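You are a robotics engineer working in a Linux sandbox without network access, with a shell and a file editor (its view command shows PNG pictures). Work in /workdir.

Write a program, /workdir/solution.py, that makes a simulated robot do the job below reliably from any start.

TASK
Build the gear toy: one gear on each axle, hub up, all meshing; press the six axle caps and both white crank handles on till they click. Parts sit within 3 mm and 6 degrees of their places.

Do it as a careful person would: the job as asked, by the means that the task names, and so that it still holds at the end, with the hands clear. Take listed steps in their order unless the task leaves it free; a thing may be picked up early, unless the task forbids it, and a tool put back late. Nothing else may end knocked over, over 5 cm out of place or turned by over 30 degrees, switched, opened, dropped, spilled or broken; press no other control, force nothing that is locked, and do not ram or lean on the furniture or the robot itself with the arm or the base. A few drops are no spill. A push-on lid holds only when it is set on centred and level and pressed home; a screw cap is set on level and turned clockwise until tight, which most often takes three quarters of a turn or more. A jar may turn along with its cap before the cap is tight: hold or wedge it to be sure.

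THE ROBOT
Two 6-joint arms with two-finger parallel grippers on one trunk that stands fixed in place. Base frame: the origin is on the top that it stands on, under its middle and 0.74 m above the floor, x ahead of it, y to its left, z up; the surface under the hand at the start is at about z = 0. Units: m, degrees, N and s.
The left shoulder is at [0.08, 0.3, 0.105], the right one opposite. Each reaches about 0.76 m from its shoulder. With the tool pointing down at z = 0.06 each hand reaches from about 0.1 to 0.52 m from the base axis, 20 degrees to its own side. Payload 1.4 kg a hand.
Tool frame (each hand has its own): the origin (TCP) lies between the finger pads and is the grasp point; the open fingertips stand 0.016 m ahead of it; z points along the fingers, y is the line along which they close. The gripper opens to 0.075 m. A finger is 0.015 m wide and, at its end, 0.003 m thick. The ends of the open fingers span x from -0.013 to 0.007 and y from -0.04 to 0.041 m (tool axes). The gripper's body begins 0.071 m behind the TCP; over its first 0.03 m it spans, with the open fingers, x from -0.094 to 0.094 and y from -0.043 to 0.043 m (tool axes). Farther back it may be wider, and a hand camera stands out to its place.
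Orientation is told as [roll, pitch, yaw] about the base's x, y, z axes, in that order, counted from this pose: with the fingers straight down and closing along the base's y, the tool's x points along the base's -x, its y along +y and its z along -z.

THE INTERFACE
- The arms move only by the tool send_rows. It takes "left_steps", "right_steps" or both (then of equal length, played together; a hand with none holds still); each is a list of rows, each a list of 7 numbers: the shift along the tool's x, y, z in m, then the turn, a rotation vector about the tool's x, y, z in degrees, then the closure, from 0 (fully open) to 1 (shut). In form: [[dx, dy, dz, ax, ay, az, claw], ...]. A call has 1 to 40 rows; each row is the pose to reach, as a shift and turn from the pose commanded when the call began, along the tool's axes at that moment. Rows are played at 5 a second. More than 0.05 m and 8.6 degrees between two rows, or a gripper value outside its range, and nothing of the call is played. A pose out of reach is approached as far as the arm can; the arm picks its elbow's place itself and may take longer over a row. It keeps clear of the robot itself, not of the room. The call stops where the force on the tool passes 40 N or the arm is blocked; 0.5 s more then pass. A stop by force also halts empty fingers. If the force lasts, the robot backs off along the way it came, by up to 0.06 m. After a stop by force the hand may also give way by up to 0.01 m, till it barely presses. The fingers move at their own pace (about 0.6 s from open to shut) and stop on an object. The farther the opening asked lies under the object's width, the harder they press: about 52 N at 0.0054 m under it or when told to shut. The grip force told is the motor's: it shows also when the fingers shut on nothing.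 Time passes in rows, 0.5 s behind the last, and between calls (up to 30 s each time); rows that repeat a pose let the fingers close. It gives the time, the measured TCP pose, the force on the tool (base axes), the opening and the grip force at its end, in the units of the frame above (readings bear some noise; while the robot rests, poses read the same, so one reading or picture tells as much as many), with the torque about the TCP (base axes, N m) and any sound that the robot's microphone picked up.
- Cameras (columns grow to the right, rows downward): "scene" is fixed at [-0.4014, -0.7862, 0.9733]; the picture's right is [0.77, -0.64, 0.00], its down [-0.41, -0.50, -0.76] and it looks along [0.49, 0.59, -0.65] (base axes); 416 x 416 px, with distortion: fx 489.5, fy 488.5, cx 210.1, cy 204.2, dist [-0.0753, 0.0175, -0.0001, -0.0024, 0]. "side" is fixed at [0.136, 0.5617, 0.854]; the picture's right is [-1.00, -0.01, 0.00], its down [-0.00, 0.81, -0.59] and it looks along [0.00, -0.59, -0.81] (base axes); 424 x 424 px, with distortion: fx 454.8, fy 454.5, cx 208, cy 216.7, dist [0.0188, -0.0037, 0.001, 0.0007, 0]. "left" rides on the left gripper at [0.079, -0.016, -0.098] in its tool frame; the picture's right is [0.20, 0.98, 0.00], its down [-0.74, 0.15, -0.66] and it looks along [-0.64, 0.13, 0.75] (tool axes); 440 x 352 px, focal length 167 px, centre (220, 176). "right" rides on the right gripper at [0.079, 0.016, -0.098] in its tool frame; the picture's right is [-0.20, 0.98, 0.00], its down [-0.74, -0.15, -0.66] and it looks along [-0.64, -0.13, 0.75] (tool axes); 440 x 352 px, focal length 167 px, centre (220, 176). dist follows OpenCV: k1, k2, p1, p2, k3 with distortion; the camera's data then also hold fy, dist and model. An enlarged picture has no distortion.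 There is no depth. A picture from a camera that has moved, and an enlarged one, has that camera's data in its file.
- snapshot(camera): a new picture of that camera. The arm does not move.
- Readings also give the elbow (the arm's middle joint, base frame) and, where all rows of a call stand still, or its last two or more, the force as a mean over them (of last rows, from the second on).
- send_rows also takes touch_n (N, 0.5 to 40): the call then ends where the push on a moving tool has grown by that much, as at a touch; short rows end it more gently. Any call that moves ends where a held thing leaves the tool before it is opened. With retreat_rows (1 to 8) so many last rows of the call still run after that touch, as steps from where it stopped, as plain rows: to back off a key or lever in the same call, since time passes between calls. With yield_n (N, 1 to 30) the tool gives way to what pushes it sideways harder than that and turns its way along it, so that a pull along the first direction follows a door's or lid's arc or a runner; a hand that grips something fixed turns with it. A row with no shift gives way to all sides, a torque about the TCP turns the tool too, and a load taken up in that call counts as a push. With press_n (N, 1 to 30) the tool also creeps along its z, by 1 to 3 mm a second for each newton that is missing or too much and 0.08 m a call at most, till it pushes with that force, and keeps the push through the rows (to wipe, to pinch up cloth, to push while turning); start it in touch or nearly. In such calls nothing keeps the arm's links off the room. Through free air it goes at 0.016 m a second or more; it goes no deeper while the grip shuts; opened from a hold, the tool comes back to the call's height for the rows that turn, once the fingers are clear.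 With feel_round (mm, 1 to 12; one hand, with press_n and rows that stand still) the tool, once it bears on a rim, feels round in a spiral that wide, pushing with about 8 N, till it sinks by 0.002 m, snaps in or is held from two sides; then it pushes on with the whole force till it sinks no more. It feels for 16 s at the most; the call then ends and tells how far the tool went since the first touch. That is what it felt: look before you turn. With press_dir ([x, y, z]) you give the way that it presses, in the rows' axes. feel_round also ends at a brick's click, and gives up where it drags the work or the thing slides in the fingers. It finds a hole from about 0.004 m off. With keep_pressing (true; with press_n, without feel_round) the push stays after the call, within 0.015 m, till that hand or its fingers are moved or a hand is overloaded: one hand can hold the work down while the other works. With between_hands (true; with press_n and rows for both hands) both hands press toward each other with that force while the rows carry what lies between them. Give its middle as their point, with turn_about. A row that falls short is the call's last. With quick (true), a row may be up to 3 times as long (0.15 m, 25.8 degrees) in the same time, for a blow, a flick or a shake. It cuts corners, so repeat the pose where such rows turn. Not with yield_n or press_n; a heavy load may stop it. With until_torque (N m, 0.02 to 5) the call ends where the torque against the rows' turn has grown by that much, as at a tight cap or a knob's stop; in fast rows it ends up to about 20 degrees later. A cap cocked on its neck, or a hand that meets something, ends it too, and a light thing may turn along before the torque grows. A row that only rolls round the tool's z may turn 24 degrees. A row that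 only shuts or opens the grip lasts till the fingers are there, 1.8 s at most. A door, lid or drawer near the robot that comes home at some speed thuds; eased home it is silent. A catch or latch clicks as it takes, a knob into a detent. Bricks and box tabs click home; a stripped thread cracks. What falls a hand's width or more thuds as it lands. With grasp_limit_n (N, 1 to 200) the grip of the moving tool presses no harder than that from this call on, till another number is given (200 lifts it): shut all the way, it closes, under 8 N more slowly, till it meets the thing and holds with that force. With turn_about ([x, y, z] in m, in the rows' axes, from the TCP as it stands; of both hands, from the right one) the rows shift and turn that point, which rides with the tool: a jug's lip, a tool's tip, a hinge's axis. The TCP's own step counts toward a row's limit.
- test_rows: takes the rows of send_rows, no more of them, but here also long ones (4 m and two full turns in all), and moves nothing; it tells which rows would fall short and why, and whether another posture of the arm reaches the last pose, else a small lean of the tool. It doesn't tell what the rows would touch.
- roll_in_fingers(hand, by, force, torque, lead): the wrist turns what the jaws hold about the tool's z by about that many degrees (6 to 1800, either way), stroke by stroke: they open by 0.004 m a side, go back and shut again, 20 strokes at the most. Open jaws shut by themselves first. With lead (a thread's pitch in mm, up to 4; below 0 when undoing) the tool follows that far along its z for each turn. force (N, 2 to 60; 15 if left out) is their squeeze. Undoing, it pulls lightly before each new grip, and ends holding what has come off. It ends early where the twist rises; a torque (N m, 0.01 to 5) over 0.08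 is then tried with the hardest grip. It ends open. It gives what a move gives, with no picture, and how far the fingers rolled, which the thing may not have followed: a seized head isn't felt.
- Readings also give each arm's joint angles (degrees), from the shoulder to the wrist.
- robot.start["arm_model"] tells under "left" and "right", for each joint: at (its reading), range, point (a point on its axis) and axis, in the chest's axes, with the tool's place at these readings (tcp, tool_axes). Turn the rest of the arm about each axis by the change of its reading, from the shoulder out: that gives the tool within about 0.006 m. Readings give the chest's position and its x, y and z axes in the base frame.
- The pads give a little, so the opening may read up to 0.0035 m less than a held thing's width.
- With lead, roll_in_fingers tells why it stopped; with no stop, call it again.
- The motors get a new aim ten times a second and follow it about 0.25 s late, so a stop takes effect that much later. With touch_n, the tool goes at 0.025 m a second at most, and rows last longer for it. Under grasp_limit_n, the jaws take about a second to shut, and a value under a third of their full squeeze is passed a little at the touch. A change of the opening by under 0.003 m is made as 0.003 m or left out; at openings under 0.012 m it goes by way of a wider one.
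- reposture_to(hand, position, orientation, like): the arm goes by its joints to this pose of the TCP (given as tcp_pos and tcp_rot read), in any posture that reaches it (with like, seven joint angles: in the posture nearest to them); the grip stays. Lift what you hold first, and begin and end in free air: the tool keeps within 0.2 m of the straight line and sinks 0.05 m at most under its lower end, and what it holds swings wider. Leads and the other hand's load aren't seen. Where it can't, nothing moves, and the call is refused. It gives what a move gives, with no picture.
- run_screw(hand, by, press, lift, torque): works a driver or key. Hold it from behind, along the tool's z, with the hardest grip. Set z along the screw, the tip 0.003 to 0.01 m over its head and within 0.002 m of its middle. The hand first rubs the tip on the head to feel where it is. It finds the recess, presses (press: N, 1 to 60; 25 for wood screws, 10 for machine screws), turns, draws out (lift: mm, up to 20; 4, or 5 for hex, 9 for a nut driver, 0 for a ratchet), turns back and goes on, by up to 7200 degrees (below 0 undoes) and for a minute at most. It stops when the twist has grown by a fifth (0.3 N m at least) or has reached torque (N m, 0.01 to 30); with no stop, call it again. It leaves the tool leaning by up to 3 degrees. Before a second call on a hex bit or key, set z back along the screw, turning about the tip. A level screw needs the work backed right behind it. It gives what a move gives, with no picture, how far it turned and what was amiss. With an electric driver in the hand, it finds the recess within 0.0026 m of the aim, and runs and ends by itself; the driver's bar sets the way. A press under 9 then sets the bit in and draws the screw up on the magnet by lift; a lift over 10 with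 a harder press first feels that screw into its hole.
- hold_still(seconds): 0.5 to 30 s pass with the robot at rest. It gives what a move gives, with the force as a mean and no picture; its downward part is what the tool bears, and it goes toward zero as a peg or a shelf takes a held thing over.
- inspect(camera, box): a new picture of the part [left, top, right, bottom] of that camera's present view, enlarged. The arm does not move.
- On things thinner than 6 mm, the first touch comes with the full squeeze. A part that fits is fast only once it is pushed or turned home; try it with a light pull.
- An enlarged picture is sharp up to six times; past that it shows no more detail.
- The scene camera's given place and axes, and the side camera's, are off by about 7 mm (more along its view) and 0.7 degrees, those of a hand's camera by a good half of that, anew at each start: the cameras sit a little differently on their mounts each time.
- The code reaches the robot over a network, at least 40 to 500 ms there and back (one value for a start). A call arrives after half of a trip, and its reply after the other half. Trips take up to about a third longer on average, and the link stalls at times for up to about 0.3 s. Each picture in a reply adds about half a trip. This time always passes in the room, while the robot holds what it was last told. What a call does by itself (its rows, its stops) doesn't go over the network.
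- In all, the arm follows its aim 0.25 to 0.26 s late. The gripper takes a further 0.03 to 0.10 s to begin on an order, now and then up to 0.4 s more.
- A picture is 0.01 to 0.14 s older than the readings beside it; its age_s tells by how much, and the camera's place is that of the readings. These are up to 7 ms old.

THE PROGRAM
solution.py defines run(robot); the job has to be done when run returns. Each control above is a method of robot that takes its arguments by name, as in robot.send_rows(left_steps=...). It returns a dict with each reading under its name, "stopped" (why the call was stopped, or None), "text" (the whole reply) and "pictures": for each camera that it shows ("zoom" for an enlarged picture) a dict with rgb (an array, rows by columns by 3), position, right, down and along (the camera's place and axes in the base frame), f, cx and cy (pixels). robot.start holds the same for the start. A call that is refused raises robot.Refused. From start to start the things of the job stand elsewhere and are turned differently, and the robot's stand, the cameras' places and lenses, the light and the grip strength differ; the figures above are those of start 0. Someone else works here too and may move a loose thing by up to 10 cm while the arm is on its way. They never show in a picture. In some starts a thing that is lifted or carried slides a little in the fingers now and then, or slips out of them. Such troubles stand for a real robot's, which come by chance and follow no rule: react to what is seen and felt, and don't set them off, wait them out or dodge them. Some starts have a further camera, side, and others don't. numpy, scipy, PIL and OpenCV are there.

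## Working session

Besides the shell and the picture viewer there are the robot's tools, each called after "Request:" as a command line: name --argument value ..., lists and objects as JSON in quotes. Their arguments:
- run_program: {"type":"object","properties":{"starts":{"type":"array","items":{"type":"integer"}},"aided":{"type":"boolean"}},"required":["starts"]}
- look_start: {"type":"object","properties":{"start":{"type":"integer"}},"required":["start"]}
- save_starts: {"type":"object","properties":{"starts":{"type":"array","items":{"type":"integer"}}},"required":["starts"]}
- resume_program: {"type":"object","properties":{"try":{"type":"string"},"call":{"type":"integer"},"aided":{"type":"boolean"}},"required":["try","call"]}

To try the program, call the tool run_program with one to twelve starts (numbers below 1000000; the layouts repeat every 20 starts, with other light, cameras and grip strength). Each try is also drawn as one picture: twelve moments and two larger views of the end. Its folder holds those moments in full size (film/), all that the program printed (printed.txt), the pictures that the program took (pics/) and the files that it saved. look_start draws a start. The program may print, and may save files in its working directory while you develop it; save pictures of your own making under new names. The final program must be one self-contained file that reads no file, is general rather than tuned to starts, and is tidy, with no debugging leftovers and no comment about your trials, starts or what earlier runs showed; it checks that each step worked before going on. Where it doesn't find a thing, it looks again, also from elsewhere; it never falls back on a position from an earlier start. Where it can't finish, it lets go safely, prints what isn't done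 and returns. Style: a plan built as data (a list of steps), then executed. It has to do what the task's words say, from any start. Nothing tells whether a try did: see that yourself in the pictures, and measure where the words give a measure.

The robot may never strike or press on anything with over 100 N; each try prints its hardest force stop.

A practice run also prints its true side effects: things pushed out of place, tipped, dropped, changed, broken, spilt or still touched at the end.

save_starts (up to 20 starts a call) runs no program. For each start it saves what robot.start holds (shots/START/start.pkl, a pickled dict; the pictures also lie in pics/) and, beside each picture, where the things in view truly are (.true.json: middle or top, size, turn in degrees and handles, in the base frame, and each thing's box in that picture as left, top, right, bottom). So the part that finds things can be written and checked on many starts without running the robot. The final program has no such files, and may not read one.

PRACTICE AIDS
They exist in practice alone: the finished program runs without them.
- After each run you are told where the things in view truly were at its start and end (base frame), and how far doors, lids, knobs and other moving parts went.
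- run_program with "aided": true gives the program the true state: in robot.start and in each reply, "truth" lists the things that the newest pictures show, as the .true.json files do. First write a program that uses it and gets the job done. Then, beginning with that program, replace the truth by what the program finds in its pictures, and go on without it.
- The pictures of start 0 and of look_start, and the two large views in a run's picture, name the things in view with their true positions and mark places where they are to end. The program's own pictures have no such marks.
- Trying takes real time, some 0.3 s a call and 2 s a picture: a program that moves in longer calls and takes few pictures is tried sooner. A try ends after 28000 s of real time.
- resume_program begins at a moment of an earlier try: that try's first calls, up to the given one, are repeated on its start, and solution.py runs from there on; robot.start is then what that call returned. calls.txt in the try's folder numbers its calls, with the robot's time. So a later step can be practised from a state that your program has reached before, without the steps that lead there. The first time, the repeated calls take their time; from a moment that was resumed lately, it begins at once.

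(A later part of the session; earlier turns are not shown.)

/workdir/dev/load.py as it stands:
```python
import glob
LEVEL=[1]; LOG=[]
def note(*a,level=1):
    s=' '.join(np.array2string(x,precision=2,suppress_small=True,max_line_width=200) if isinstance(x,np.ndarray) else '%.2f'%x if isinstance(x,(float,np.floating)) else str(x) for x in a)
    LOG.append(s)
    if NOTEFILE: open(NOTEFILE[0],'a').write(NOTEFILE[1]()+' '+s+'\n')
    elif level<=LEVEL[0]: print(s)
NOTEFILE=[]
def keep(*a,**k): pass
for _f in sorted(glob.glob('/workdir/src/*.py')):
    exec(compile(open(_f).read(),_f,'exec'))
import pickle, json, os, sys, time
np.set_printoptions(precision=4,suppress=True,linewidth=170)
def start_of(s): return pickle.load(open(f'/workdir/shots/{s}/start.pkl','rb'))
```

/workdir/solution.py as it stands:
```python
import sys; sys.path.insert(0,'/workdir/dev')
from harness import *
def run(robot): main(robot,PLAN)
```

```bash
cd /workdir; grep -v "settle\|examine\|sighting" runs/011_start7/notes.txt | cut -c1-190 | awk 'NR>=0' | grep -n "STEP\|TROUBLE\|STOP\|press\|slide -1\|line up\|calib\|mat" | sed -n 1,130p
```

```text
3:  63    60 calibration [0.58 0.89 0.97 0.25 0.97 0.81 0.86 0.71 1.13 0.37 0.79 0.81 0.28] [335.74  12.96  30.44] [ 0.33 -0.11 57.29]
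18: 259   134 mat 0.54 [316.75  11.54   6.46] 0.31
19: 259   134 STEP purple gear at axle 1 left cost 1.26 from [392.86 248.63  21.48] [0.01 0.   1.  ] hold [ 0.26  0.   -0.97] via None
28: 280   164  line up [ 1.38 -1.66 18.32] [-2.22 -1.64  0.01]
31: 287   172  line up [-2.13 -1.69  0.19] [ 0.07  0.33 -0.  ]
34: 293   178  line up [ 0.33 -0.93  0.06] [-0.14 -0.09  0.  ]
37: 300   186  line up [ 0.85 -1.5   0.92] [-0.24 -0.3   0.  ]
40: 307   194  line up [-0.49 -0.55 -0.05] [-0.    0.01  0.  ]
43: 310   202  slide -1.50 2.48 [ 0.24 -0.75  2.48] [ 2.4 -4.4  0.6]
45: 314   206 STEP orange gear at axle 2 right cost 0.70 from [ 280.68 -313.73   21.07] [ 0.02 -0.    1.  ] hold [ 0.12  0.05 -0.99] via None
54: 334   230  line up [ 1.24 -0.52 14.93] [ 1.76 -1.77  0.89]
58: 342   239  line up [-0.49 -0.79 -0.82] [-0.37  0.23  0.23]
62: 350   248  line up [ 0.02 -0.33  0.66] [ 0.12 -0.11  0.2 ]
65: 353   256  slide -1.50 1.00 [0.35 0.25 1.  ] [-0.6 -0.8  0.5]
67: 357   260 STEP green gear at axle 3 left cost 0.83 from [389.11 372.65  21.36] [0.01 0.   1.  ] hold [ 0.13  0.03 -0.99] via None
77: 381   291  line up [ 2.98  0.51 14.46] [-1.6  -1.75  0.83]
81: 388   297  line up [-2.23 -2.32 -0.41] [-0.54  0.09 -0.32]
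85: 396   306  line up [ 0.33 -0.17  1.55] [0.1  0.   0.52]
88: 399   313  slide -1.50 0.02 [ 0.97 -0.24  0.02] [ 1.2 -1.9  2.1]
90: 403   318 STEP blue gear at axle 4 right cost 0.85 from [ 465.74 -189.63   19.92] [ 0.02 -0.    1.  ] hold [ 0.25  0.04 -0.97] via None
100: 429   352  line up [ 2.11  0.85 16.52] [ 1.77 -1.19  0.45]
104: 436   359  line up [-0.7  -0.83 -1.46] [-0.1   0.27 -0.08]
108: 441   361  line up [-1.1  -0.54 -0.07] [ 0.05 -0.08 -0.03]
112: 449   370  line up [-1.69  0.13 -0.39] [0.11 0.25 0.18]
116: 457   378  line up [-0.45 -0.73 -0.76] [-0.12  0.22  0.07]
119: 460   386  slide -1.50 3.94 [0.94 1.18 3.94] [0.5 0.2 1.3]
121: 464   391 STEP yellow gear at axle 5 left cost 0.61 from [269.62 222.04  21.67] [ 0.02 -0.    1.  ] hold [ 0.12  0.05 -0.99] via None
131: 488   420  line up [-0.05 -1.55 13.35] [-1.97 -1.73 -0.19]
135: 496   428  line up [-1.44 -2.41  0.02] [-0.25 -0.29 -0.59]
139: 503   435  line up [ 0.38 -0.55 -0.19] [ 0.05 -0.16  0.3 ]
142: 506   443  slide -1.50 0.49 [0.42 0.08 0.49] [-0.3 -1.5  3. ]
144: 510   448 STEP red gear at axle 6 right cost 1.62 from [ 394.43 -287.18   19.51] [0.02 0.   1.  ] hold [ 0.38  0.07 -0.92] via None
145: 516   454 TROUBLE the red gear is no longer where it was
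147: 524   458 STEP red gear at axle 6 right cost 1.68 from [ 417.13 -219.77   21.2 ] [0.01 0.01 1.  ] hold [ 0.38  0.07 -0.92] via None
157: 546   484  line up [ 2.99 -0.7  18.45] [ 1.97 -0.7  -0.17]
161: 554   493  line up [-0.79  0.15  0.63] [-0.18  0.32  0.31]
165: 561   500  line up [-0.96 -0.58 -0.24] [-0.06  0.03 -0.01]
169: 569   508  line up [-0.51 -0.84 -1.73] [0.09 0.21 0.2 ]
173: 577   516  line up [-1.13 -0.1  -1.17] [-0.02  0.19  0.27]
179: 585   527  line up [ 0.4   1.38 16.02] [ 1.46 -0.98  0.58]
183: 593   536  line up [-0.52 -1.2   0.9 ] [-0.06  0.23  0.04]
187: 599   540  line up [-0.03 -1.23 -0.61] [-0.17  0.24 -0.06]
191: 607   549  line up [-0.94 -1.19 -2.26] [-0.21  0.29  0.1 ]
195: 615   557  line up [ 0.32 -0.74 -2.35] [-0.35  0.16 -0.15]
198: 618   564  slide -1.50 1.37 [0.72 0.68 1.37] [2.4 3.1 0.6]
200: 622   569 STEP axle cap at axle 1 right cost 0.08 from [177.63  16.74  17.61] [ 0.01 -0.01  1.  ] hold [ 0.13  0.   -0.99] via None
208: 641   591  line up [-1.15  0.6  11.96] [ 1.82 -2.37 -0.02]
211: 648   600  line up [-0.01 -2.02  1.19] [-0.27  0.58  0.  ]
214: 655   608  line up [-2.1  -0.15 -0.29] [ 0.3   0.38 -0.  ]
217: 662   617  line up [-0.54 -1.32 -0.58] [-0.14 -0.15  0.  ]
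220: 669   625  line up [-1.   -0.35  1.11] [ 0.19 -0.01 -0.  ]
221: 670   628  press 5 [-0.42 -0.03  3.57] [ 0.23 -0.03  0.24] [ 0.1 -0.9  0.8] 0 []
222: 671   629  press 10 [-0.48 -0.65  1.24] [-0.09  0.22  0.12] [0.3 0.  6.2] 0 []
223: 672   630  press 15 [-0.29 -0.15  0.04] [-0.02  0.28  0.13] [-0.4 -0.1  9.5] 0 []
224: 673   632  press 20 [-0.41 -0.28 -0.47] [-0.08  0.36  0.03] [-1.  -0.5 13.9] 0 []
225: 674   633  press 25 [-0.63 -0.5  -1.07] [-0.14  0.44  0.03] [ 1.4  1.  19.3] 0 []
226: 675   634  press 29 [-1.18 -0.63 -2.18] [-0.19  0.65  0.04] [ 0.8 -0.3 23.2] 0 []
227: 676   635  press 33 [-2.41 -2.31 -6.41] [-0.62  1.2  -0.07] [ 1.1 -0.3 25.6] 0 []
230: 682   641  line up [ -0.94  -0.91 -11.38] [ 0.76  1.02 -0.04]
233: 689   650  line up [ -1.13  -1.57 -11.38] [-0.02  0.88 -0.06]
236: 696   658  line up [ -1.07  -2.11 -11.35] [-0.08  1.37 -0.16]
239: 703   666  line up [ -1.64  -2.33 -11.37] [-0.17  0.99 -0.14]
242: 710   675  line up [ -1.72  -2.84 -11.36] [ 0.78  1.08 -0.23]
243: 714   683 TROUBLE the part does not come to rest above its seat
245: 725   700 STEP axle cap at axle 1 right cost 0.48 from [215.36  55.81  17.25] [ 0.01 -0.01  1.  ] hold [ 0.38  0.   -0.92] via None
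246: 729   703 TROUBLE the axle cap is no longer where it was
247: 730   705 STEP axle cap at axle 1 right cost 0.48 from [118.86  67.48   9.01] [ 0.02 -0.01  1.  ] hold [ 0.38  0.   -0.92] via None
248: 734   708 TROUBLE the axle cap is no longer where it was
249: 735   710 STEP axle cap at axle 1 right cost 0.80 from [ 145.8  -122.48    9.37] [0. 0. 1.] hold [ 0.26  0.   -0.97] via None
260: 763   741  line up [-0.57 -2.45 17.5 ] [2.61 0.66 0.03]
263: 770   750  line up [ 0.73 -2.4   2.98] [-0.13  0.12 -0.02]
266: 777   759  line up [-0.65 -0.86  2.64] [ 0.39 -0.06  0.02]
269: 784   768  line up [-1.15 -0.93  2.57] [-1.19  1.97 -0.3 ]
270: 788   777 TROUBLE the part does not come to rest above its seat
272: 799   794 STEP axle cap at axle 1 left cost 0.11 from [215.88 -51.56  18.13] [ 0.01 -0.01  1.  ] hold [ 0.  0. -1.] via None
281: 823   826  line up [-1.38 -2.86  8.48] [-2.38 -1.59  0.08]
284: 830   835  line up [-1.28 -0.72  2.54] [-0.73  0.43 -0.08]
287: 837   843  line up [ 0.3  -0.19  2.63] [-1.06  0.93 -0.16]
288: 838   846  press 5 [-0.41 -1.08 13.88] [-0.48 -0.14  0.02] [-0.6  0.5 19. ] 0 []
289: 839   847  press 10 [-1.31 -0.84 13.25] [-0.69 -0.08 -0.2 ] [-0.4  0.6 22.5] 0 []
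290: 840   848  press 15 [-2.33  1.27  8.97] [ 0.19  0.1  -0.2 ] [ 0.   0.3 23.6] 0 []
291: 841   850  press 20 [-2.29  1.62  6.29] [ 0.36  0.25 -0.21] [-1.9  0.4 25.4] 0 []
292: 842   851  press 25 [-2.63  2.21  4.89] [ 0.34  0.35 -0.33] [-2.3  1.4 29.7] 0 []
293: 843   852  press 29 [-3.16  2.47  4.22] [ 0.62  0.51 -0.34] [-1.8 -0.6 33.3] 0 []
294: 844   853  press 33 [-3.36  2.79  3.73] [ 0.71  0.53 -0.34] [-2.4 -0.1 37.3] 0 []
295: 845   854 STOP stopped in row 2 (left hand): the force on the tool passed its limit at 43 N (the readings are from after the stop); the commanded pose is now the measured one : [[1.0, 0.0, 
298: 845   854 TROUBLE the left arm was stopped
300: 856   869 STEP axle cap at axle 1 left cost 0.10 from [216.19 -47.64  18.07] [0.01 0.   1.  ] hold [ 0.  0. -1.] via None
309: 877   892  line up [ 2.88 -3.49  7.02] [-1.49 -1.92  0.15]
312: 884   900  line up [-0.34 -1.    2.57] [-0.72 -0.22 -0.01]
315: 891   908  line up [-0.39 -0.8   2.51] [-1.24  1.79 -0.25]
318: 898   917  line up [-0.4   0.03  2.38] [-0.74 -0.36 -0.02]
319: 899   920  press 5 [ 1.   -0.41 14.1 ] [-0.61 -0.62 -0.06] [-1.9 -0.1 21.1] 0 []
320: 900   921  press 10 [ 0.17  0.5  11.07] [-0.15 -0.42 -0.08] [-1.4  1.1 24.5] 0 []
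321: 901   922  press 15 [-0.53  1.98  7.06] [ 0.6  -0.06 -0.11] [-1.4  0.7 24.6] 0 []
322: 902   923  press 20 [-0.73  2.18  5.56] [ 0.6  -0.07 -0.11] [-1.7 -0.3 29.7] 0 []
323: 903   924  press 25 [-1.35  2.72  4.48] [ 0.77  0.07 -0.12] [-2.2 -0.6 34.2] 0 []
324: 904   926  press 29 [-1.69  2.94  3.99] [ 0.85  0.19 -0.23] [-2.   1.  36.9] 0 []
325: 905   926 STOP stopped in row 2 (left hand): the force on the tool passed its limit at 42 N (the readings are from after the stop); the commanded pose is now the measured one : [[1.0, 0.0, 
328: 905   926 TROUBLE the left arm was stopped
330: 916   942 STEP axle cap at axle 1 left cost 0.10 from [299.18   0.16  17.54] [0.01 0.   1.  ] hold [ 0.  0. -1.] via None
338: 933   959  line up [ 0.78 -4.15  7.64] [-1.46 -1.91  0.14]
341: 940   967  line up [-1.3  -0.56  2.46] [-0.68  0.41 -0.07]
344: 947   975  line up [-0.62 -0.49  2.67] [-0.71  0.74 -0.11]
347: 954   984  line up [-1.27 -1.13  2.36] [-0.6   0.1  -0.05]
350: 961   992  line up [-1.18 -0.56  2.44] [-0.27 -0.21 -0.  ]
351: 965  1000 TROUBLE the part does not come to rest above its seat
353: 976  1017 STEP axle cap at axle 1 left cost 0.10 from [299.18   3.33  17.44] [0.01 0.   1.  ] hold [ 0.  0. -1.] via None
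361: 995  1038  line up [-0.58 -2.42  8.74] [-1.61 -0.86 -0.  ]
364:1002  1047  line up [-1.43 -0.88  2.76] [-0.57 -0.01 -0.03]
367:1009  1055  line up [-1.58 -0.35  2.78] [-0.64  0.2  -0.05]
370:1016  1063  line up [-1.31 -0.23  2.42] [-0.72  0.31 -0.07]
373:1023  1071  line up [-1.1  -0.19  2.71] [-0.34 -0.62  0.03]
374:1027  1079 TROUBLE the part does not come to rest above its seat
376:1038  1096 STEP axle cap at axle 2 left cost 0.11 from [301.23   1.19  18.05] [0.01 0.   1.  ] hold [ 0.  0. -1.] via None
385:1059  1120  line up [ 1.53 -3.57  9.09] [-2.03 -0.99 -0.04]
388:1065  1126  line up [-0.45 -1.14  0.81] [-0.31 -0.14 -0.01]
391:1070  1130  line up [-0.25 -0.77  0.86] [-0.13 -0.02 -0.01]
392:1071  1133  press 5 [ 0.33 -1.11  4.34] [ 0.    0.   -0.08] [ 1.2 -0.4  0.6] 0 []
393:1072  1134  press 10 [-0.33 -0.56  1.26] [ 0.21  0.24 -0.09] [ 0.2 -1.2  3.8] 0 []
394:1073  1135  press 15 [-0.52 -0.76  0.56] [ 0.21  0.24 -0.09] [ 1.4 -2.9  9.6] 0 []
395:1074  1137  press 20 [-0.93 -0.99 -0.76] [ 0.07  0.28 -0.2 ] [ 0.7 -0.5 12.7] 0 []
396:1075  1138  press 25 [-1.17 -0.78 -1.36] [ 0.11  0.41 -0.22] [ 0.4 -0.3 17.2] 0 []
397:1076  1139  press 29 [-1.5  -0.04 -2.03] [ 0.28  0.52 -0.21] [-0.9 -1.2 22.2] 0 []
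398:1077  1140  press 33 [-2.92  1.12 -5.63] [ 1.    1.07 -0.32] [ 0.4 -2.3 24.9] 0 []
401:1083  1146  line up [  0.93  -2.07 -11.95] [ 0.85 -0.87  0.12]
409:1105  1172 TROUBLE the toy's base is not to be seen
411:1117  1190 STEP axle cap at axle 2 left cost 0.28 from [311.55   3.16  72.41] [0.12 0.04 0.99] hold [ 0.13  0.   -0.99] via None
425:1153  1231 TROUBLE the toy's base is not to be seen
427:1165  1249 STEP axle cap at axle 2 left cost 0.28 from [303.06  -4.43  73.18] [0.14 0.05 0.99] hold [ 0.13  0.   -0.99] via None
```

View /workdir/runs/011_start7/film.png

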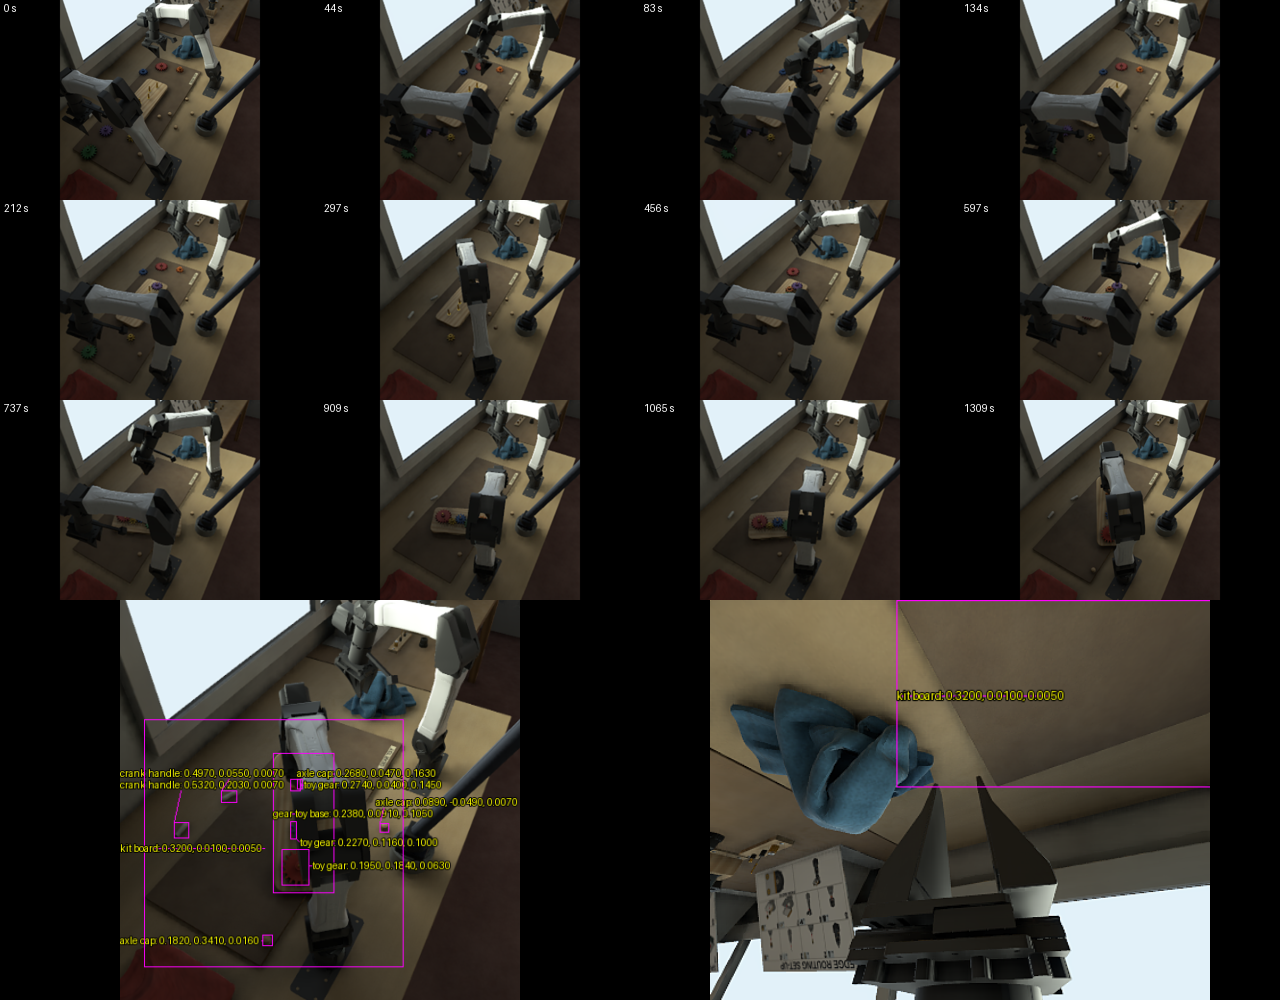

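```bash
cd /workdir; ls -la --time-style=full-iso runs/011_start*/notes.txt runs/011_start*/film.png runs/011_start*/ck/*calib* | cut -c30-; ls runs/011_start7; sed -n 668,682p runs/011_start7/calls.txt | cut -c1-330; grep -il "click" runs/011_start*/*.txt; for s in 3 6 7 10; do grep -c "inspect\|snapshot" runs/011_start$s/calls.txt; done
```

```text
361 1970-01-01 00:00:00.000000000 +0000 runs/011_start10/film.png
477 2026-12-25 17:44:22.028385269 +0000 runs/011_start10/notes.txt
137 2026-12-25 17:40:28.427544593 +0000 runs/011_start3/ck/0064_calibrated.pkl
868 1970-01-01 00:00:00.000000000 +0000 runs/011_start3/film.png
244 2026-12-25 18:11:51.021156681 +0000 runs/011_start3/notes.txt
118 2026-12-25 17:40:42.244377236 +0000 runs/011_start6/ck/0064_calibrated.pkl
658 1970-01-01 00:00:00.000000000 +0000 runs/011_start6/film.png
968 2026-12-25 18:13:16.069877402 +0000 runs/011_start6/notes.txt
689 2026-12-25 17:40:29.537643917 +0000 runs/011_start7/ck/0063_calibrated.pkl
480 1970-01-01 00:00:00.000000000 +0000 runs/011_start7/film.png
043 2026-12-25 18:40:51.217160748 +0000 runs/011_start7/notes.txt
calls.txt
ck
crash.txt
film
film.png
kept
notes.txt
pics
printed.txt
solution.py
668 625.2 s inspect
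669 625.3 s inspect
670 628.2 s send_rows
671 629.3 s send_rows
672 630.5 s send_rows
673 631.6 s send_rows
674 632.8 s send_rows
675 633.9 s send_rows
676 634.9 s send_rows
677 635.9 s send_rows
678 637.8 s send_rows
679 641.0 s send_rows
680 641.0 s inspect
681 641.1 s inspect
682 641.2 s inspect
411
350
532
101
```

```bash
cd /workdir; sed -n '/STEP axle cap/,$p' runs/011_start7/notes.txt | sed -n 1,75p | cut -c1-170
```

```text
 622   569 STEP axle cap at axle 1 right cost 0.08 from [177.63  16.74  17.61] [ 0.01 -0.01  1.  ] hold [ 0.13  0.   -0.99] via None
 626   574   examine axle cap 0.86 [177.56  17.46  17.43] [ 0.01 -0.    1.  ]
 626   574  take [-10.69   1.43 -32.51] 20.69 27.20 sag -1.75
 629   578   settle [0.21 1.64 4.01] [ 0.03 -0.83  0.15 -0.32  0.08  0.05]
 630   580   settle [-0.55  0.15  1.88] [ 0.03 -0.37  0.05  0.05  0.14  0.11]
 631   582   settle [0.5  0.52 0.96] [ 0.05  0.13 -0.41  0.33 -0.21 -0.12]
 632   582   examine axle cap 0.75 [177.35  17.54  17.97] [ 0.01 -0.    1.  ]
 632   582  take [ 0.16 -0.02 -0.57] 0.13 27.20 sag -2.25
 633   584  down 0.79 [-0.16  1.3   0.79]
 634   586  grip 17.30 51.60
 636   588   load 0.64 34.51 17.30 [-1.71  0.22  0.47 -1.08  0.85  0.15]
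 639   591   load 0.64 34.74 17.30 [-0.01  0.04  0.38 -0.15 -0.71  0.02]
 641   591   base 0.73 356.61 [ 1.42 -1.69 -1.89 -0.29  0.05 -0.41]
 641   591  line up [-1.15  0.6  11.96] [ 1.82 -2.37 -0.02]
 642   594   settle [ 1.28  0.74 -0.  ] [-0.05  0.31 -0.4   0.08  0.03 -0.01]
 643   596   settle [ 0.36 -0.17  1.02] [ 0.01 -0.19  0.   -0.02 -0.2  -0.27]
 644   598   settle [-0.79 -1.26 -1.69] [ 0.06 -0.17  0.61 -0.35 -0.27 -0.02]
 645   600   settle [0.09 0.14 1.7 ] [ 0.04 -0.02 -0.36  0.37 -0.07 -0.01]
 646   600   load 0.67 36.37 17.30 [ 0.32  0.09  0.42 -0.26  0.42  0.03]
 648   600   base 0.74 334.52 [-1.86  1.64 -0.48 -0.02 -0.04  0.27]
 648   600  line up [-0.01 -2.02  1.19] [-0.27  0.58  0.  ]
 649   602   settle [-0.05  0.6   0.79] [ 0.07  0.29 -0.54  0.49 -0.03 -0.28]
 650   604   settle [-0.95 -0.16 -1.79] [ 0.04 -0.    0.42 -0.28  0.16  0.34]
 651   606   settle [0.41 0.65 0.21] [ 0.03  0.09 -0.17  0.02 -0.01 -0.14]
 652   608   settle [-0.91 -0.51 -0.47] [-0.02 -0.28  0.45 -0.24  0.16  0.31]
 653   608   load 0.70 37.23 17.30 [-0.42  0.25 -0.4  -0.21  0.02  0.03]
 655   608   base 0.75 330.70 [ 0.78 -0.1  -0.05 -0.12 -0.1  -0.18]
 655   608  line up [-2.1  -0.15 -0.29] [ 0.3   0.38 -0.  ]
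 656   611   settle [ 0.71 -0.47  0.34] [-0.03 -0.02 -0.04 -0.01 -0.21  0.02]
 657   612   settle [0.17 0.93 1.64] [-0.01 -0.05 -0.31  0.2   0.17 -0.19]
 658   614   settle [-0.45 -0.31 -2.6 ] [-0.08  0.38  0.13 -0.07  0.19  0.08]
 659   617   settle [ 0.08 -0.39 -0.37] [-0.    0.    0.09 -0.06 -0.13 -0.1 ]
 660   617   load 0.69 36.05 17.30 [ 0.15 -0.11  0.04  0.19 -0.22 -0.02]
 662   617   base 0.74 329.07 [-0.31  0.41  0.07 -0.03 -0.03 -0.04]
 662   617  line up [-0.54 -1.32 -0.58] [-0.14 -0.15  0.  ]
 663   619   settle [-0.35  0.06  1.08] [ 0.01 -0.15 -0.06  0.14  0.08  0.1 ]
 664   621   settle [ 0.49  0.22 -1.96] [ 0.    0.49 -0.17  0.   -0.06 -0.09]
 665   623   settle [-0.1  -0.67  0.09] [-0.   -0.28  0.33 -0.23 -0.1   0.21]
 666   625   settle [-0.12  0.11  0.69] [-0.06 -0.29  0.2  -0.18  0.2   0.17]
 667   625   load 0.70 38.62 17.30 [ 0.04 -0.22 -0.17  0.08  0.01 -0.01]
 669   625   base 0.74 333.23 [ 0.23 -0.22 -0.23 -0.07 -0.04 -0.12]
 669   625  line up [-1.   -0.35  1.11] [ 0.19 -0.01 -0.  ]
 670   628  press 5 [-0.42 -0.03  3.57] [ 0.23 -0.03  0.24] [ 0.1 -0.9  0.8] 0 []
 671   629  press 10 [-0.48 -0.65  1.24] [-0.09  0.22  0.12] [0.3 0.  6.2] 0 []
 672   630  press 15 [-0.29 -0.15  0.04] [-0.02  0.28  0.13] [-0.4 -0.1  9.5] 0 []
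 673   632  press 20 [-0.41 -0.28 -0.47] [-0.08  0.36  0.03] [-1.  -0.5 13.9] 0 []
 674   633  press 25 [-0.63 -0.5  -1.07] [-0.14  0.44  0.03] [ 1.4  1.  19.3] 0 []
 675   634  press 29 [-1.18 -0.63 -2.18] [-0.19  0.65  0.04] [ 0.8 -0.3 23.2] 0 []
 676   635  press 33 [-2.41 -2.31 -6.41] [-0.62  1.2  -0.07] [ 1.1 -0.3 25.6] 0 []
 680   641   load 0.71 39.36 17.30 [-0.09 -0.2  -1.79  0.65  0.9  -0.1 ]
 682   641   base 0.74 298.65 [ 1.71 -0.69  4.97 -1.89 -0.32 -0.16]
 682   641  line up [ -0.94  -0.91 -11.38] [ 0.76  1.02 -0.04]
 683   643   settle [-0.42 -2.52 -5.34] [-0.26  0.36  0.79 -0.51 -0.12 -0.28]
 684   645   settle [-0.33 -2.17 -1.44] [-0.16  0.31 -0.04  0.36 -0.18  0.02]
 685   648   settle [-1.41 -1.65 -0.24] [ 0.07  0.07 -0.    0.47 -0.3  -0.11]
 686   650   settle [-2.12 -1.49 -0.94] [ 0.08 -0.13  0.4   0.16 -0.04  0.27]
 687   650   load 0.73 41.15 17.20 [ 0.55 -0.09  0.11  1.14  1.71 -0.2 ]
 689   650   base 0.74 302.37 [-2.03 -2.97  5.57 -2.28 -0.01 -0.03]
 689   650  line up [ -1.13  -1.57 -11.38] [-0.02  0.88 -0.06]
 690   652   settle [-0.22 -2.51 -0.62] [-0.13 -0.01  0.18  0.19 -0.31  0.16]
 691   654   settle [-0.53 -1.99  0.97] [-0.04 -0.01 -0.18  0.56 -0.32  0.06]
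 692   656   settle [-0.78 -1.81  0.56] [-0.04  0.18 -0.32  0.71 -0.23  0.06]
 693   658   settle [-1.45 -1.38  0.46] [ 0.09 -0.08  0.01  0.44 -0.24 -0.06]
 694   658   load 0.76 43.93 17.30 [ 0.12 -0.09  0.15  0.75  2.42 -0.16]
 696   658   base 0.74 300.39 [-0.87 -2.35  6.46 -2.44  0.15 -0.04]
 696   658  line up [ -1.07  -2.11 -11.35] [-0.08  1.37 -0.16]
 697   660   settle [ 0.6  -0.25 -0.16] [-0.06  0.01  0.02 -0.09 -0.02  0.19]
 698   662   settle [-0.85 -0.41 -1.77] [ 0.   -0.03  0.43 -0.24  0.   -0.26]
 699   664   settle [0.07 0.4  0.93] [ 0.03 -0.   -0.21  0.15  0.09  0.3 ]
 700   666   settle [-0.64  0.13  0.13] [ 0.05 -0.02 -0.01  0.1  -0.   -0.31]
 701   666   load 0.75 45.78 17.30 [ 0.4   0.26  0.24 -0.06  3.33  0.03]
 703   666   base 0.73 296.50 [-0.48 -0.15  6.6  -1.89  1.5  -0.54]
 703   666  line up [ -1.64  -2.33 -11.37] [-0.17  0.99 -0.14]
 704   669   settle [ 0.12  0.48 -3.67] [ 0.01  0.66  0.02 -0.1   0.11  0.05]
 705   671   settle [-0.22  1.26 -1.76] [ 0.13  0.33 -0.01 -0.12  0.08 -0.17]
```

```bash
cd /workdir; sed -n 1,75p runs/011_start6/notes.txt | grep -v "examine\|found" | cut -c1-170; echo; cat runs/011_start10/notes.txt | cut -c1-170 | head -40
```

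```text
  13    12 locate base 0.83 261.05 [385.11  27.86  20.91] -89.63
  17    14   sighting left 0.83 [386.47  26.34  22.98] -89.74
  20    17   sighting left 0.80 [388.21  23.53  10.83] -89.55
  23    21   sighting left 0.83 [392.43  28.09  15.81] -89.73
  26    24   sighting left 0.81 [396.23  28.72  31.4 ] -89.66
  29    30   sighting left 0.73 [382.33  16.39  18.54] -89.36
  32    33   sighting left 0.84 [380.85  15.6   29.69] -89.29
  35    36   sighting left 0.85 [385.63  24.92  30.59] -89.61
  40    47 locate base 0.55 163.84 [393.01  26.48  40.01] -89.05
  44    50   sighting right 0.55 [395.22  24.14  40.67] -89.32
  47    52   sighting right 0.53 [401.24  22.43  42.58] 89.88
  50    56   sighting right 0.85 [385.82  25.63  35.6 ] -90.56
  53    58   sighting right 0.86 [388.97  24.47  34.53] -90.85
  56    63   sighting right 0.88 [390.56  25.87  36.87] -90.65
  59    66   sighting right 0.84 [392.83  20.17  41.04] -91.14
  62    69   sighting right 0.83 [394.39  21.16  44.45] -90.64
  64    75 calibration [  1.2    1.4    0.8    0.64   0.81   1.44   0.95   0.91 454.11   1.5    0.94   0.95   0.6    1.21] [398.41  10.5   32.08] [-1.41  0.27 57.28]
 185   164 mat 0.36 [373.75   4.88   7.25] -0.30
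 185   164 STEP purple gear at axle 1 left cost 2.06 from [339.25 323.07  19.26] [0.01 0.   1.  ] hold [ 0.49  0.11 -0.87] via None
 190   174  take [ -9.94   1.58 -15.02] 25.69 27.00 sag -0.25
 193   180   settle [-0.55 -0.23 -1.65] [-0.11  0.3   0.03 -0.01  0.21  0.33]
 194   180  take [ 1.38 -1.52  0.81] 0.51 27.00 sag 0.25
 195   182   settle [-1.18 -0.23 -1.12] [ 0.03 -0.01  0.22 -0.02 -0.01  0.22]
 196   185   settle [ 0.32 -0.07  0.47] [-0.01  0.21 -0.35  0.34 -0.02 -0.02]
 197   185  take [-0.98 -1.39 -0.24] 0.38 27.00 sag 0.25
 198   188   settle [-0.16  0.01 -1.06] [ 0.06  0.34 -0.13  0.14 -0.13 -0.22]
 199   188  take [ 0.86 -1.47  0.57] 0.49 27.00 sag 0.25
 200   191   settle [-0.01  0.49 -0.69] [-0.03  0.26 -0.14  0.1   0.23  0.13]
 201   193  down 0.06 [0.39 0.45 0.06]
 202   196  grip 17.50 55.90
 204   198   load 0.75 151.48 17.50 [ 0.06 -1.26  0.23 -0.27 -0.15 -0.11]
 207   204   load 0.81 163.25 17.50 [-0.08 -0.47  0.41  0.06  0.2  -0.34]
 209   204   base 0.89 261.78 [ 0.53 -1.45  0.49 -0.14  0.12 -0.13]
 209   204  line up [-2.42 -0.53 22.79] [-1.98 -1.4   0.02]
 210   208   settle [ 0.04  0.27 -3.59] [ 0.06  0.61 -0.4   0.32 -0.16 -0.15]
 211   210   settle [-0.2   1.04 -2.83] [0.07 0.25 0.08 0.09 0.01 0.2 ]

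  13    11 locate base 0.79 240.93 [350.7  -24.26  28.95] -90.29
  17    14   sighting left 0.81 [351.75 -26.26  33.49] -90.08
  20    17   sighting left 0.50 [363.96 -25.52  32.75] -90.37
  23    21   sighting left 0.78 [352.44 -24.21  27.55] -89.32
  26    24   sighting left 0.55 [350.78 -34.3   23.44] -89.62
  29    27   sighting left 0.79 [343.23 -29.18  25.17] -91.09
  32    30   sighting left 0.80 [345.95 -30.35  29.38] -90.68
  35    36   sighting left 0.83 [350.43 -28.2   40.91] -90.90
  40    46 locate base 0.80 243.15 [348.62  -7.09  39.89] -90.93
  44    49   sighting right 0.82 [344.5   -5.11  39.04] -90.98
  47    52   sighting right 0.56 [349.27 -12.52  59.94] -91.46
  50    55   sighting right 0.79 [353.08 -19.24  43.96] -91.18
  53    58   sighting right 0.78 [347.92 -18.31  34.87] -90.89
  56    61   sighting right 0.80 [342.62 -11.88  30.99] -91.00
  59    66   sighting right 0.48 [344.99  -5.45  46.98] -89.64
  62    70   sighting right 0.48 [344.26  -5.57  31.4 ] -90.58
  64    75 calibration [ 1.09 23.51  2.13  7.34  0.76  1.15  1.52  1.99 38.35  1.65  0.94  0.73  4.81 10.95] [335.69 -34.83  29.91] [ 0.76  0.15 57.29]
  67    80 locate base 0.78 239.39 [350.74 -23.97  28.74] -90.26
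  71    83   sighting left 0.80 [351.23 -26.46  33.53] -90.14
  74    86   sighting left 0.54 [350.34 -34.29  23.56] -89.76
  77    89   sighting left 0.77 [343.36 -29.34  25.31] -91.07
  80    92   sighting left 0.82 [346.29 -30.1   29.74] -90.78
  83    96   sighting left 0.76 [351.9  -25.13  26.68] -89.60
  86   100   sighting left 0.49 [364.22 -25.22  32.13] -90.30
  89   103   sighting left 0.83 [350.15 -28.37  40.71] -90.93
  94   113 locate base 0.79 240.42 [348.64  -7.34  39.94] -91.02
  98   116   sighting right 0.80 [344.14  -4.89  38.81] -90.94
 101   118   sighting right 0.57 [349.04 -12.66  60.38] -91.47
 104   122   sighting right 0.79 [353.11 -19.51  43.72] -91.19
 107   125   sighting right 0.78 [347.82 -18.58  34.7 ] -90.87
 110   128   sighting right 0.80 [342.88 -12.54  31.17] -91.01
 113   133   sighting right 0.57 [343.12  -5.86  47.11] -90.50
 116   136   sighting right 0.51 [344.68  -4.57  30.49] -91.04
 118   142 calibration [ 1.23  6.9   0.94  1.24  2.67 23.53  1.58  1.85 38.32  1.55  1.04  0.57  4.45 10.3 ] [335.76 -34.58  30.  ] [ 0.72  0.24 57.29]
 121   147 locate base 0.71 216.81 [350.89 -24.07  28.74] -90.17
 125   149   sighting left 0.80 [351.45 -26.34  33.84] -90.11
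 128   152   sighting left 0.54 [347.96 -37.85  20.44] 90.15
 131   156   sighting left 0.79 [343.41 -29.29  25.3 ] -91.08
 134   158   sighting left 0.82 [346.19 -30.23  29.68] -90.78
 137   163   sighting left 0.80 [351.49 -25.12  27.47] -89.45
```

```bash
cd /workdir; sed -n '/ 209   204  line up/,/STEP/p' runs/011_start6/notes.txt | cut -c1-170 | head -90
```

```text
 209   204  line up [-2.42 -0.53 22.79] [-1.98 -1.4   0.02]
 210   208   settle [ 0.04  0.27 -3.59] [ 0.06  0.61 -0.4   0.32 -0.16 -0.15]
 211   210   settle [-0.2   1.04 -2.83] [0.07 0.25 0.08 0.09 0.01 0.2 ]
 212   213   settle [ 0.42 -0.14 -0.92] [ 0.03 -0.    0.24 -0.3  -0.05 -0.12]
 213   215   settle [-0.22 -0.07 -0.01] [ 0.   -0.13  0.24 -0.19 -0.05  0.08]
 214   215   load 0.83 168.31 17.50 [ 0.    0.28 -0.04 -0.06  0.01 -0.05]
 216   215   base 0.89 244.51 [ 0.88  1.2   0.39 -0.11 -0.07  0.22]
 216   215  line up [-2.66 -1.79 -0.5 ] [-0.01  0.15 -0.  ]
 217   218   settle [-0.61 -0.42 -1.19] [-0.08  0.1   0.07 -0.06  0.01  0.07]
 218   220   settle [-0.48 -0.74  0.15] [-0.1   0.1  -0.21  0.12 -0.01 -0.18]
 219   223   settle [-0.21  0.19  0.97] [-0.07 -0.06 -0.12  0.18  0.2   0.06]
 220   223   load 0.83 168.12 17.50 [-0.06 -0.21 -0.14 -0.07 -0.04 -0.14]
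 222   223   base 0.89 244.91 [ 0.08  0.3  -0.04 -0.05  0.    0.13]
 222   223  line up [-2.34 -0.97  1.35] [ 0.05 -0.07 -0.  ]
 223   226   settle [-1.2   0.3   0.43] [-0.15 -0.38  0.55 -0.24  0.2   0.03]
 224   228   settle [1.49 0.47 0.57] [ 0.15  0.25 -0.55  0.35  0.05  0.12]
 225   230   settle [0.71 0.67 0.48] [ 0.07  0.05 -0.2   0.19  0.09  0.01]
 226   233   settle [ 0.85 -0.31  0.3 ] [ 0.08  0.16 -0.32  0.1  -0.07  0.09]
 227   233   load 0.83 167.71 17.50 [ 0.31  0.14 -0.13 -0.15 -0.04 -0.04]
 229   233   base 0.89 248.30 [-0.28 -0.02  0.16 -0.06 -0.04 -0.02]
 229   233  line up [-0.55 -0.52  0.23] [-0.05 -0.03  0.  ]
 230   237  slide 27.80 2.03 [0.36 0.36 2.03] [ 2.1 -3.4  0.3]
 231   240  slide 6.00 5.07 [ 0.39 -0.81  5.07] [ 2.4 -1.7 -0.1]
 234   246   load 0.84 169.46 17.50 [-0.33 -0.18  0.23  0.01 -0.01 -0.09]
 236   246   base 0.89 251.85 [-0.05 -0.86 -0.02 -0.03  0.01 -0.16]
 236   246  line up [-0.47 -1.16  3.59] [-0.4  -0.28  0.  ]
 237   249   settle [-0.28  0.35 -0.61] [ 0.08 -0.15  0.4  -0.25 -0.25 -0.1 ]
 238   251   settle [-0.2  -0.   -0.27] [ 0.03  0.09 -0.13  0.13 -0.16 -0.14]
 239   251   load 0.83 167.22 17.50 [ 0.09  0.31  0.12 -0.07  0.01 -0.12]
 241   251   base 0.89 246.81 [ 0.03  0.62 -0.13 -0.06 -0.07  0.16]
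 241   251  line up [-1.59 -1.15 -0.38] [ 0.09  0.21 -0.  ]
 242   255   settle [ 0.18  0.29 -1.41] [-0.01  0.28 -0.24  0.21  0.09 -0.07]
 243   257   settle [-0.29  0.48  0.59] [-0.01 -0.1   0.01  0.13  0.12  0.2 ]
 244   259   settle [-0.48  0.14  0.13] [-0.04 -0.19  0.31 -0.17  0.04  0.05]
 245   261   settle [-0.07 -0.3   0.67] [-0.02 -0.13  0.12 -0.13 -0.06 -0.15]
 246   261   load 0.83 167.83 17.50 [-0.04 -0.05 -0.19  0.    0.05 -0.05]
 248   261   base 0.90 250.33 [ 0.26  0.19  0.15 -0.07 -0.03 -0.02]
 248   261  line up [-1.78 -1.12  0.9 ] [-0.02  0.05 -0.  ]
 249   265   settle [-0.1  -1.    0.39] [-0.08  0.12 -0.26  0.06  0.   -0.06]
 250   267   settle [ 0.14 -0.18 -0.39] [ 0.01 -0.04  0.19 -0.21 -0.08 -0.23]
 251   267   load 0.83 166.99 17.50 [ 0.28 -0.17  0.14 -0.07 -0.05 -0.07]
 253   267   base 0.90 247.50 [-0.13  0.1  -0.13 -0.03 -0.04  0.06]
 253   267  line up [-1.73 -0.88 -0.59] [-0.03 -0.08  0.  ]
 254   270   settle [ 0.54 -0.28  0.77] [ 0.11  0.04 -0.2   0.06 -0.23 -0.04]
 255   273   settle [ 0.21  0.86 -0.39] [ 0.04 -0.06  0.17 -0.03  0.11  0.02]
 256   275   settle [0.95 0.15 0.14] [ 0.01  0.11 -0.2   0.06  0.26  0.14]
 257   277   settle [ 0.41 -0.43  0.17] [-0.    0.03 -0.05 -0.08 -0.06 -0.3 ]
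 258   277   load 0.83 167.83 17.50 [-0.2   0.16 -0.16 -0.08 -0.02 -0.14]
 260   277   base 0.89 249.28 [-0.12 -0.22  0.17 -0.05 -0.03  0.02]
 260   277  line up [-0.76 -0.85  0.32] [-0.04 -0.09  0.  ]
 261   281  slide 27.80 2.16 [-0.27  0.08  2.16] [ 2.6 -3.   0.4]
 262   285  slide 6.00 5.10 [ 0.6  -0.77  5.1 ] [ 2.2 -3.1  1.1]
 265   290   load 0.83 167.30 17.50 [-0.3  -0.19  0.06 -0.02 -0.03 -0.08]
 267   290   base 0.90 247.17 [-0.92 -1.19 -0.12 -0.    0.04 -0.2 ]
 267   290  line up [-2.03  0.31  1.09] [-0.    0.02 -0.  ]
 268   293   settle [-0.85 -0.5   1.03] [-0.07 -0.15  0.06  0.   -0.12 -0.11]
 269   296   settle [ 0.1  -0.66  0.73] [-0.06  0.03 -0.19  0.04  0.11  0.15]
 270   298   settle [-0.71  0.62 -1.24] [-0.05 -0.2   0.58 -0.3   0.16  0.23]
 271   300   settle [ 0.01  0.24 -0.45] [-0.04  0.05 -0.02  0.05  0.17  0.04]
 272   300   load 0.83 167.69 17.50 [ 0.34  0.2  -0.12 -0.03  0.03 -0.11]
 274   300   base 0.89 247.33 [ 1.02  1.31 -0.16 -0.07 -0.07  0.26]
 274   300  line up [-3.01 -1.16 -0.33] [ 0.17  0.09 -0.  ]
 275   303   settle [-0.88  0.65 -0.04] [-0.03 -0.22  0.34 -0.05 -0.03 -0.1 ]
 276   306   settle [ 0.04 -0.68  0.52] [ 0.01  0.3  -0.64  0.42 -0.11  0.14]
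 277   308   settle [ 1.13 -0.5  -0.43] [ 0.03  0.    0.17 -0.4   0.07 -0.05]
 278   310   settle [-0.15  0.53 -0.04] [ 0.04  0.24 -0.48  0.52 -0.01  0.1 ]
 279   310   load 0.83 167.73 17.50 [-0.07 -0.18  0.2  -0.04 -0.   -0.15]
 281   310   base 0.89 245.25 [-0.13 -0.01  0.16 -0.02 -0.05  0.1 ]
 281   310  line up [-1.84 -0.33 -0.28] [ 0.08  0.39 -0.  ]
 282   313   settle [ 0.51  0.56 -0.98] [ 0.08  0.15 -0.08  0.08 -0.05 -0.17]
 283   316   settle [ 0.4   0.16 -1.28] [ 0.04  0.21 -0.11  0.04  0.01 -0.04]
 284   318   settle [ 0.45 -0.08  0.56] [ 0.05 -0.11  0.12 -0.17  0.02  0.23]
 285   320   settle [ 0.96 -0.92  1.64] [ 0.01 -0.36  0.43 -0.64  0.07  0.18]
 286   320   load 0.83 169.09 17.50 [ 0.18  0.27 -0.31 -0.14  0.01 -0.05]
 288   320   base 0.89 251.85 [-0.32 -0.1  -0.01 -0.04  0.03 -0.03]
 288   320  line up [-0.14 -0.79  2.03] [-0.38 -0.42  0.  ]
 289   324  slide 27.80 3.94 [0.54 0.4  3.94] [ 2.7 -3.6  0.9]
 290   328  slide 6.00 6.48 [ 0.28 -0.57  6.48] [ 0.7 -1.4  0. ]
 292   333 TROUBLE the purple gear does not go on
 296   342   settle [-0.98 -0.04  1.74] [-0.11 -0.38 -0.09  0.47  0.1  -0.17]
 297   344  put 2.97
 302   351   examine purple gear 0.76 [359.28 251.91  21.88] [ 0.01 -0.    1.  ]
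 302   351 STEP purple gear at axle 1 left cost 2.06 from [359.28 251.91  21.88] [ 0.01 -0.    1.  ] hold [ 0.49  0.11 -0.87] via None
```

```bash
cd /workdir; ls runs/00[789]*; cat dev/rec.py | head -60; cat runs/009_start6/solution.py | head -70
```

```text
runs/007_start1:
film
film.png
pics
printed.txt
solution.py

runs/007_start6:
film
film.png
pics
printed.txt
solution.py

runs/008_start6:
calls.txt
data.pkl
film
film.png
pics
printed.txt
solution.py

runs/009_start6:
calls.txt
ck
film
film.png
kept
pics
printed.txt
solution.py

runs/009_start7:
calls.txt
ck
film
film.png
kept
pics
printed.txt
solution.py
from load import *
from basic import rpy2R
class Rec:
    def __init__(s,robot):
        s.robot=robot; st=robot.start; s.log=[]; s.last=st
        s.L={h:Linkage(st['arm_model'][h],np.array(st['chest position'])) for h in HANDS}
        s.cmd={h:s.read(h) for h in HANDS}
        s.claw={'left':0,'right':0}
        s.log.append(('start',{},st,None)); s.truth=st.get('truth')
    def read(s,h): return pose(rpy2R(s.last[h+'_tcp_rot']),s.last[h+'_tcp_pos'])
    def call(s,name,tag=None,**k):
        r=getattr(s.robot,name)(**k)
        if 'time' in r: s.last=r
        s.log.append((name,k,r,dict(tag=tag,state={a:b for a,b in s.last.items() if a not in('pictures','truth','text')},cmd=dict(s.cmd))))
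        return r
    def send(s,h,poses,tag=None,**k):
        T0=s.cmd[h]; rows=[]
        for T in poses:
            D=inverse(T0)@T; rows.append([float(v) for v in list(D[:3,3])+list(rot_vector(D[:3,:3])/DEG)+[s.claw[h]]])
        s.cmd[h]=poses[-1]
        r=s.call('send_rows',tag=tag,**{h+'_steps':rows},**k)
        if r['stopped'] or 'out of reach' in r['text']:
            print('STOP',r['stopped'],[l for l in r['text'].split('\n') if not l.startswith(('left_','right_','chest','right joints','left joints'))]); s.cmd[h]=s.read(h)
        return r
    def go(s,h,T,hold=1,v=0.04,w=7,**k):
        l=s.L[h]; q0=l.solve(s.cmd[h]); q1=l.solve(T)
        if l.margin(q1)<1.5*DEG: print('unreachable',T[:3,3]); return None
        d=difference(T,s.cmd[h]); n=int(max(np.linalg.norm(d[:3])/v,np.abs(q1-q0).max()/DEG/w))+1
        while True:
            P=[l.forward(q0+(q1-q0)*i/n) for i in range(n+1)]
            D=np.array([difference(a,b) for a,b in zip(P[1:],P)])
            if np.linalg.norm(D[:,:3],axis=1).max()<0.048 and np.linalg.norm(D[:,3:],axis=1).max()<8.3*DEG: break
            n+=1
        return s.send(h,P[1:]+[T]*hold,**k)
    def aimed(s,h,p,tilt,spin=0,lean=0,at=(0,0,0)):
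        az=heading(np.array(p)-s.L[h].foot)
        R=rot(Z*az)@rot(-Y*tilt*DEG)@rot(X*lean*DEG)@rot(Z*spin*DEG)@TOOL_DOWN
        return pose(R,np.array(p)-R@np.array(at,float))
    def zoom(s,cam,u,v,z,tag=None):
        W,H=(440,352) if cam in('left','right') else s.robot.start['pictures'][cam]['rgb'].shape[1::-1]
        w,h=W/z,H/z; u=np.clip(u,w/2,W-w/2); v=np.clip(v,h/2,H-h/2)
        return s.call('inspect',tag=tag,camera=cam,box=[float(u-w/2),float(v-h/2),float(u+w/2),float(v+h/2)])
    def things(s,r):
        T=r['truth']; return T['things'] if isinstance(T,dict) else T
    def closeup(s,h,p,tag,z=6):
        r=s.call('snapshot',tag=tag,camera=h)
        t=min(s.things(r),key=lambda t:np.linalg.norm(np.array(t['centre'])-p))
        if 'box' not in t: print('no box',tag); return
        b=t['box']; z=min(z,352/(1.25*max(b[2]-b[0],b[3]-b[1])))
        return s.zoom(h,(b[0]+b[2])/2,(b[1]+b[3])/2,z,tag)
    def save(s): pickle.dump(s.log,open('log.pkl','wb'))
import sys; sys.path.insert(0,'/workdir/dev')
from harness import *
def run(robot): main(robot,PLAN[:2])
```

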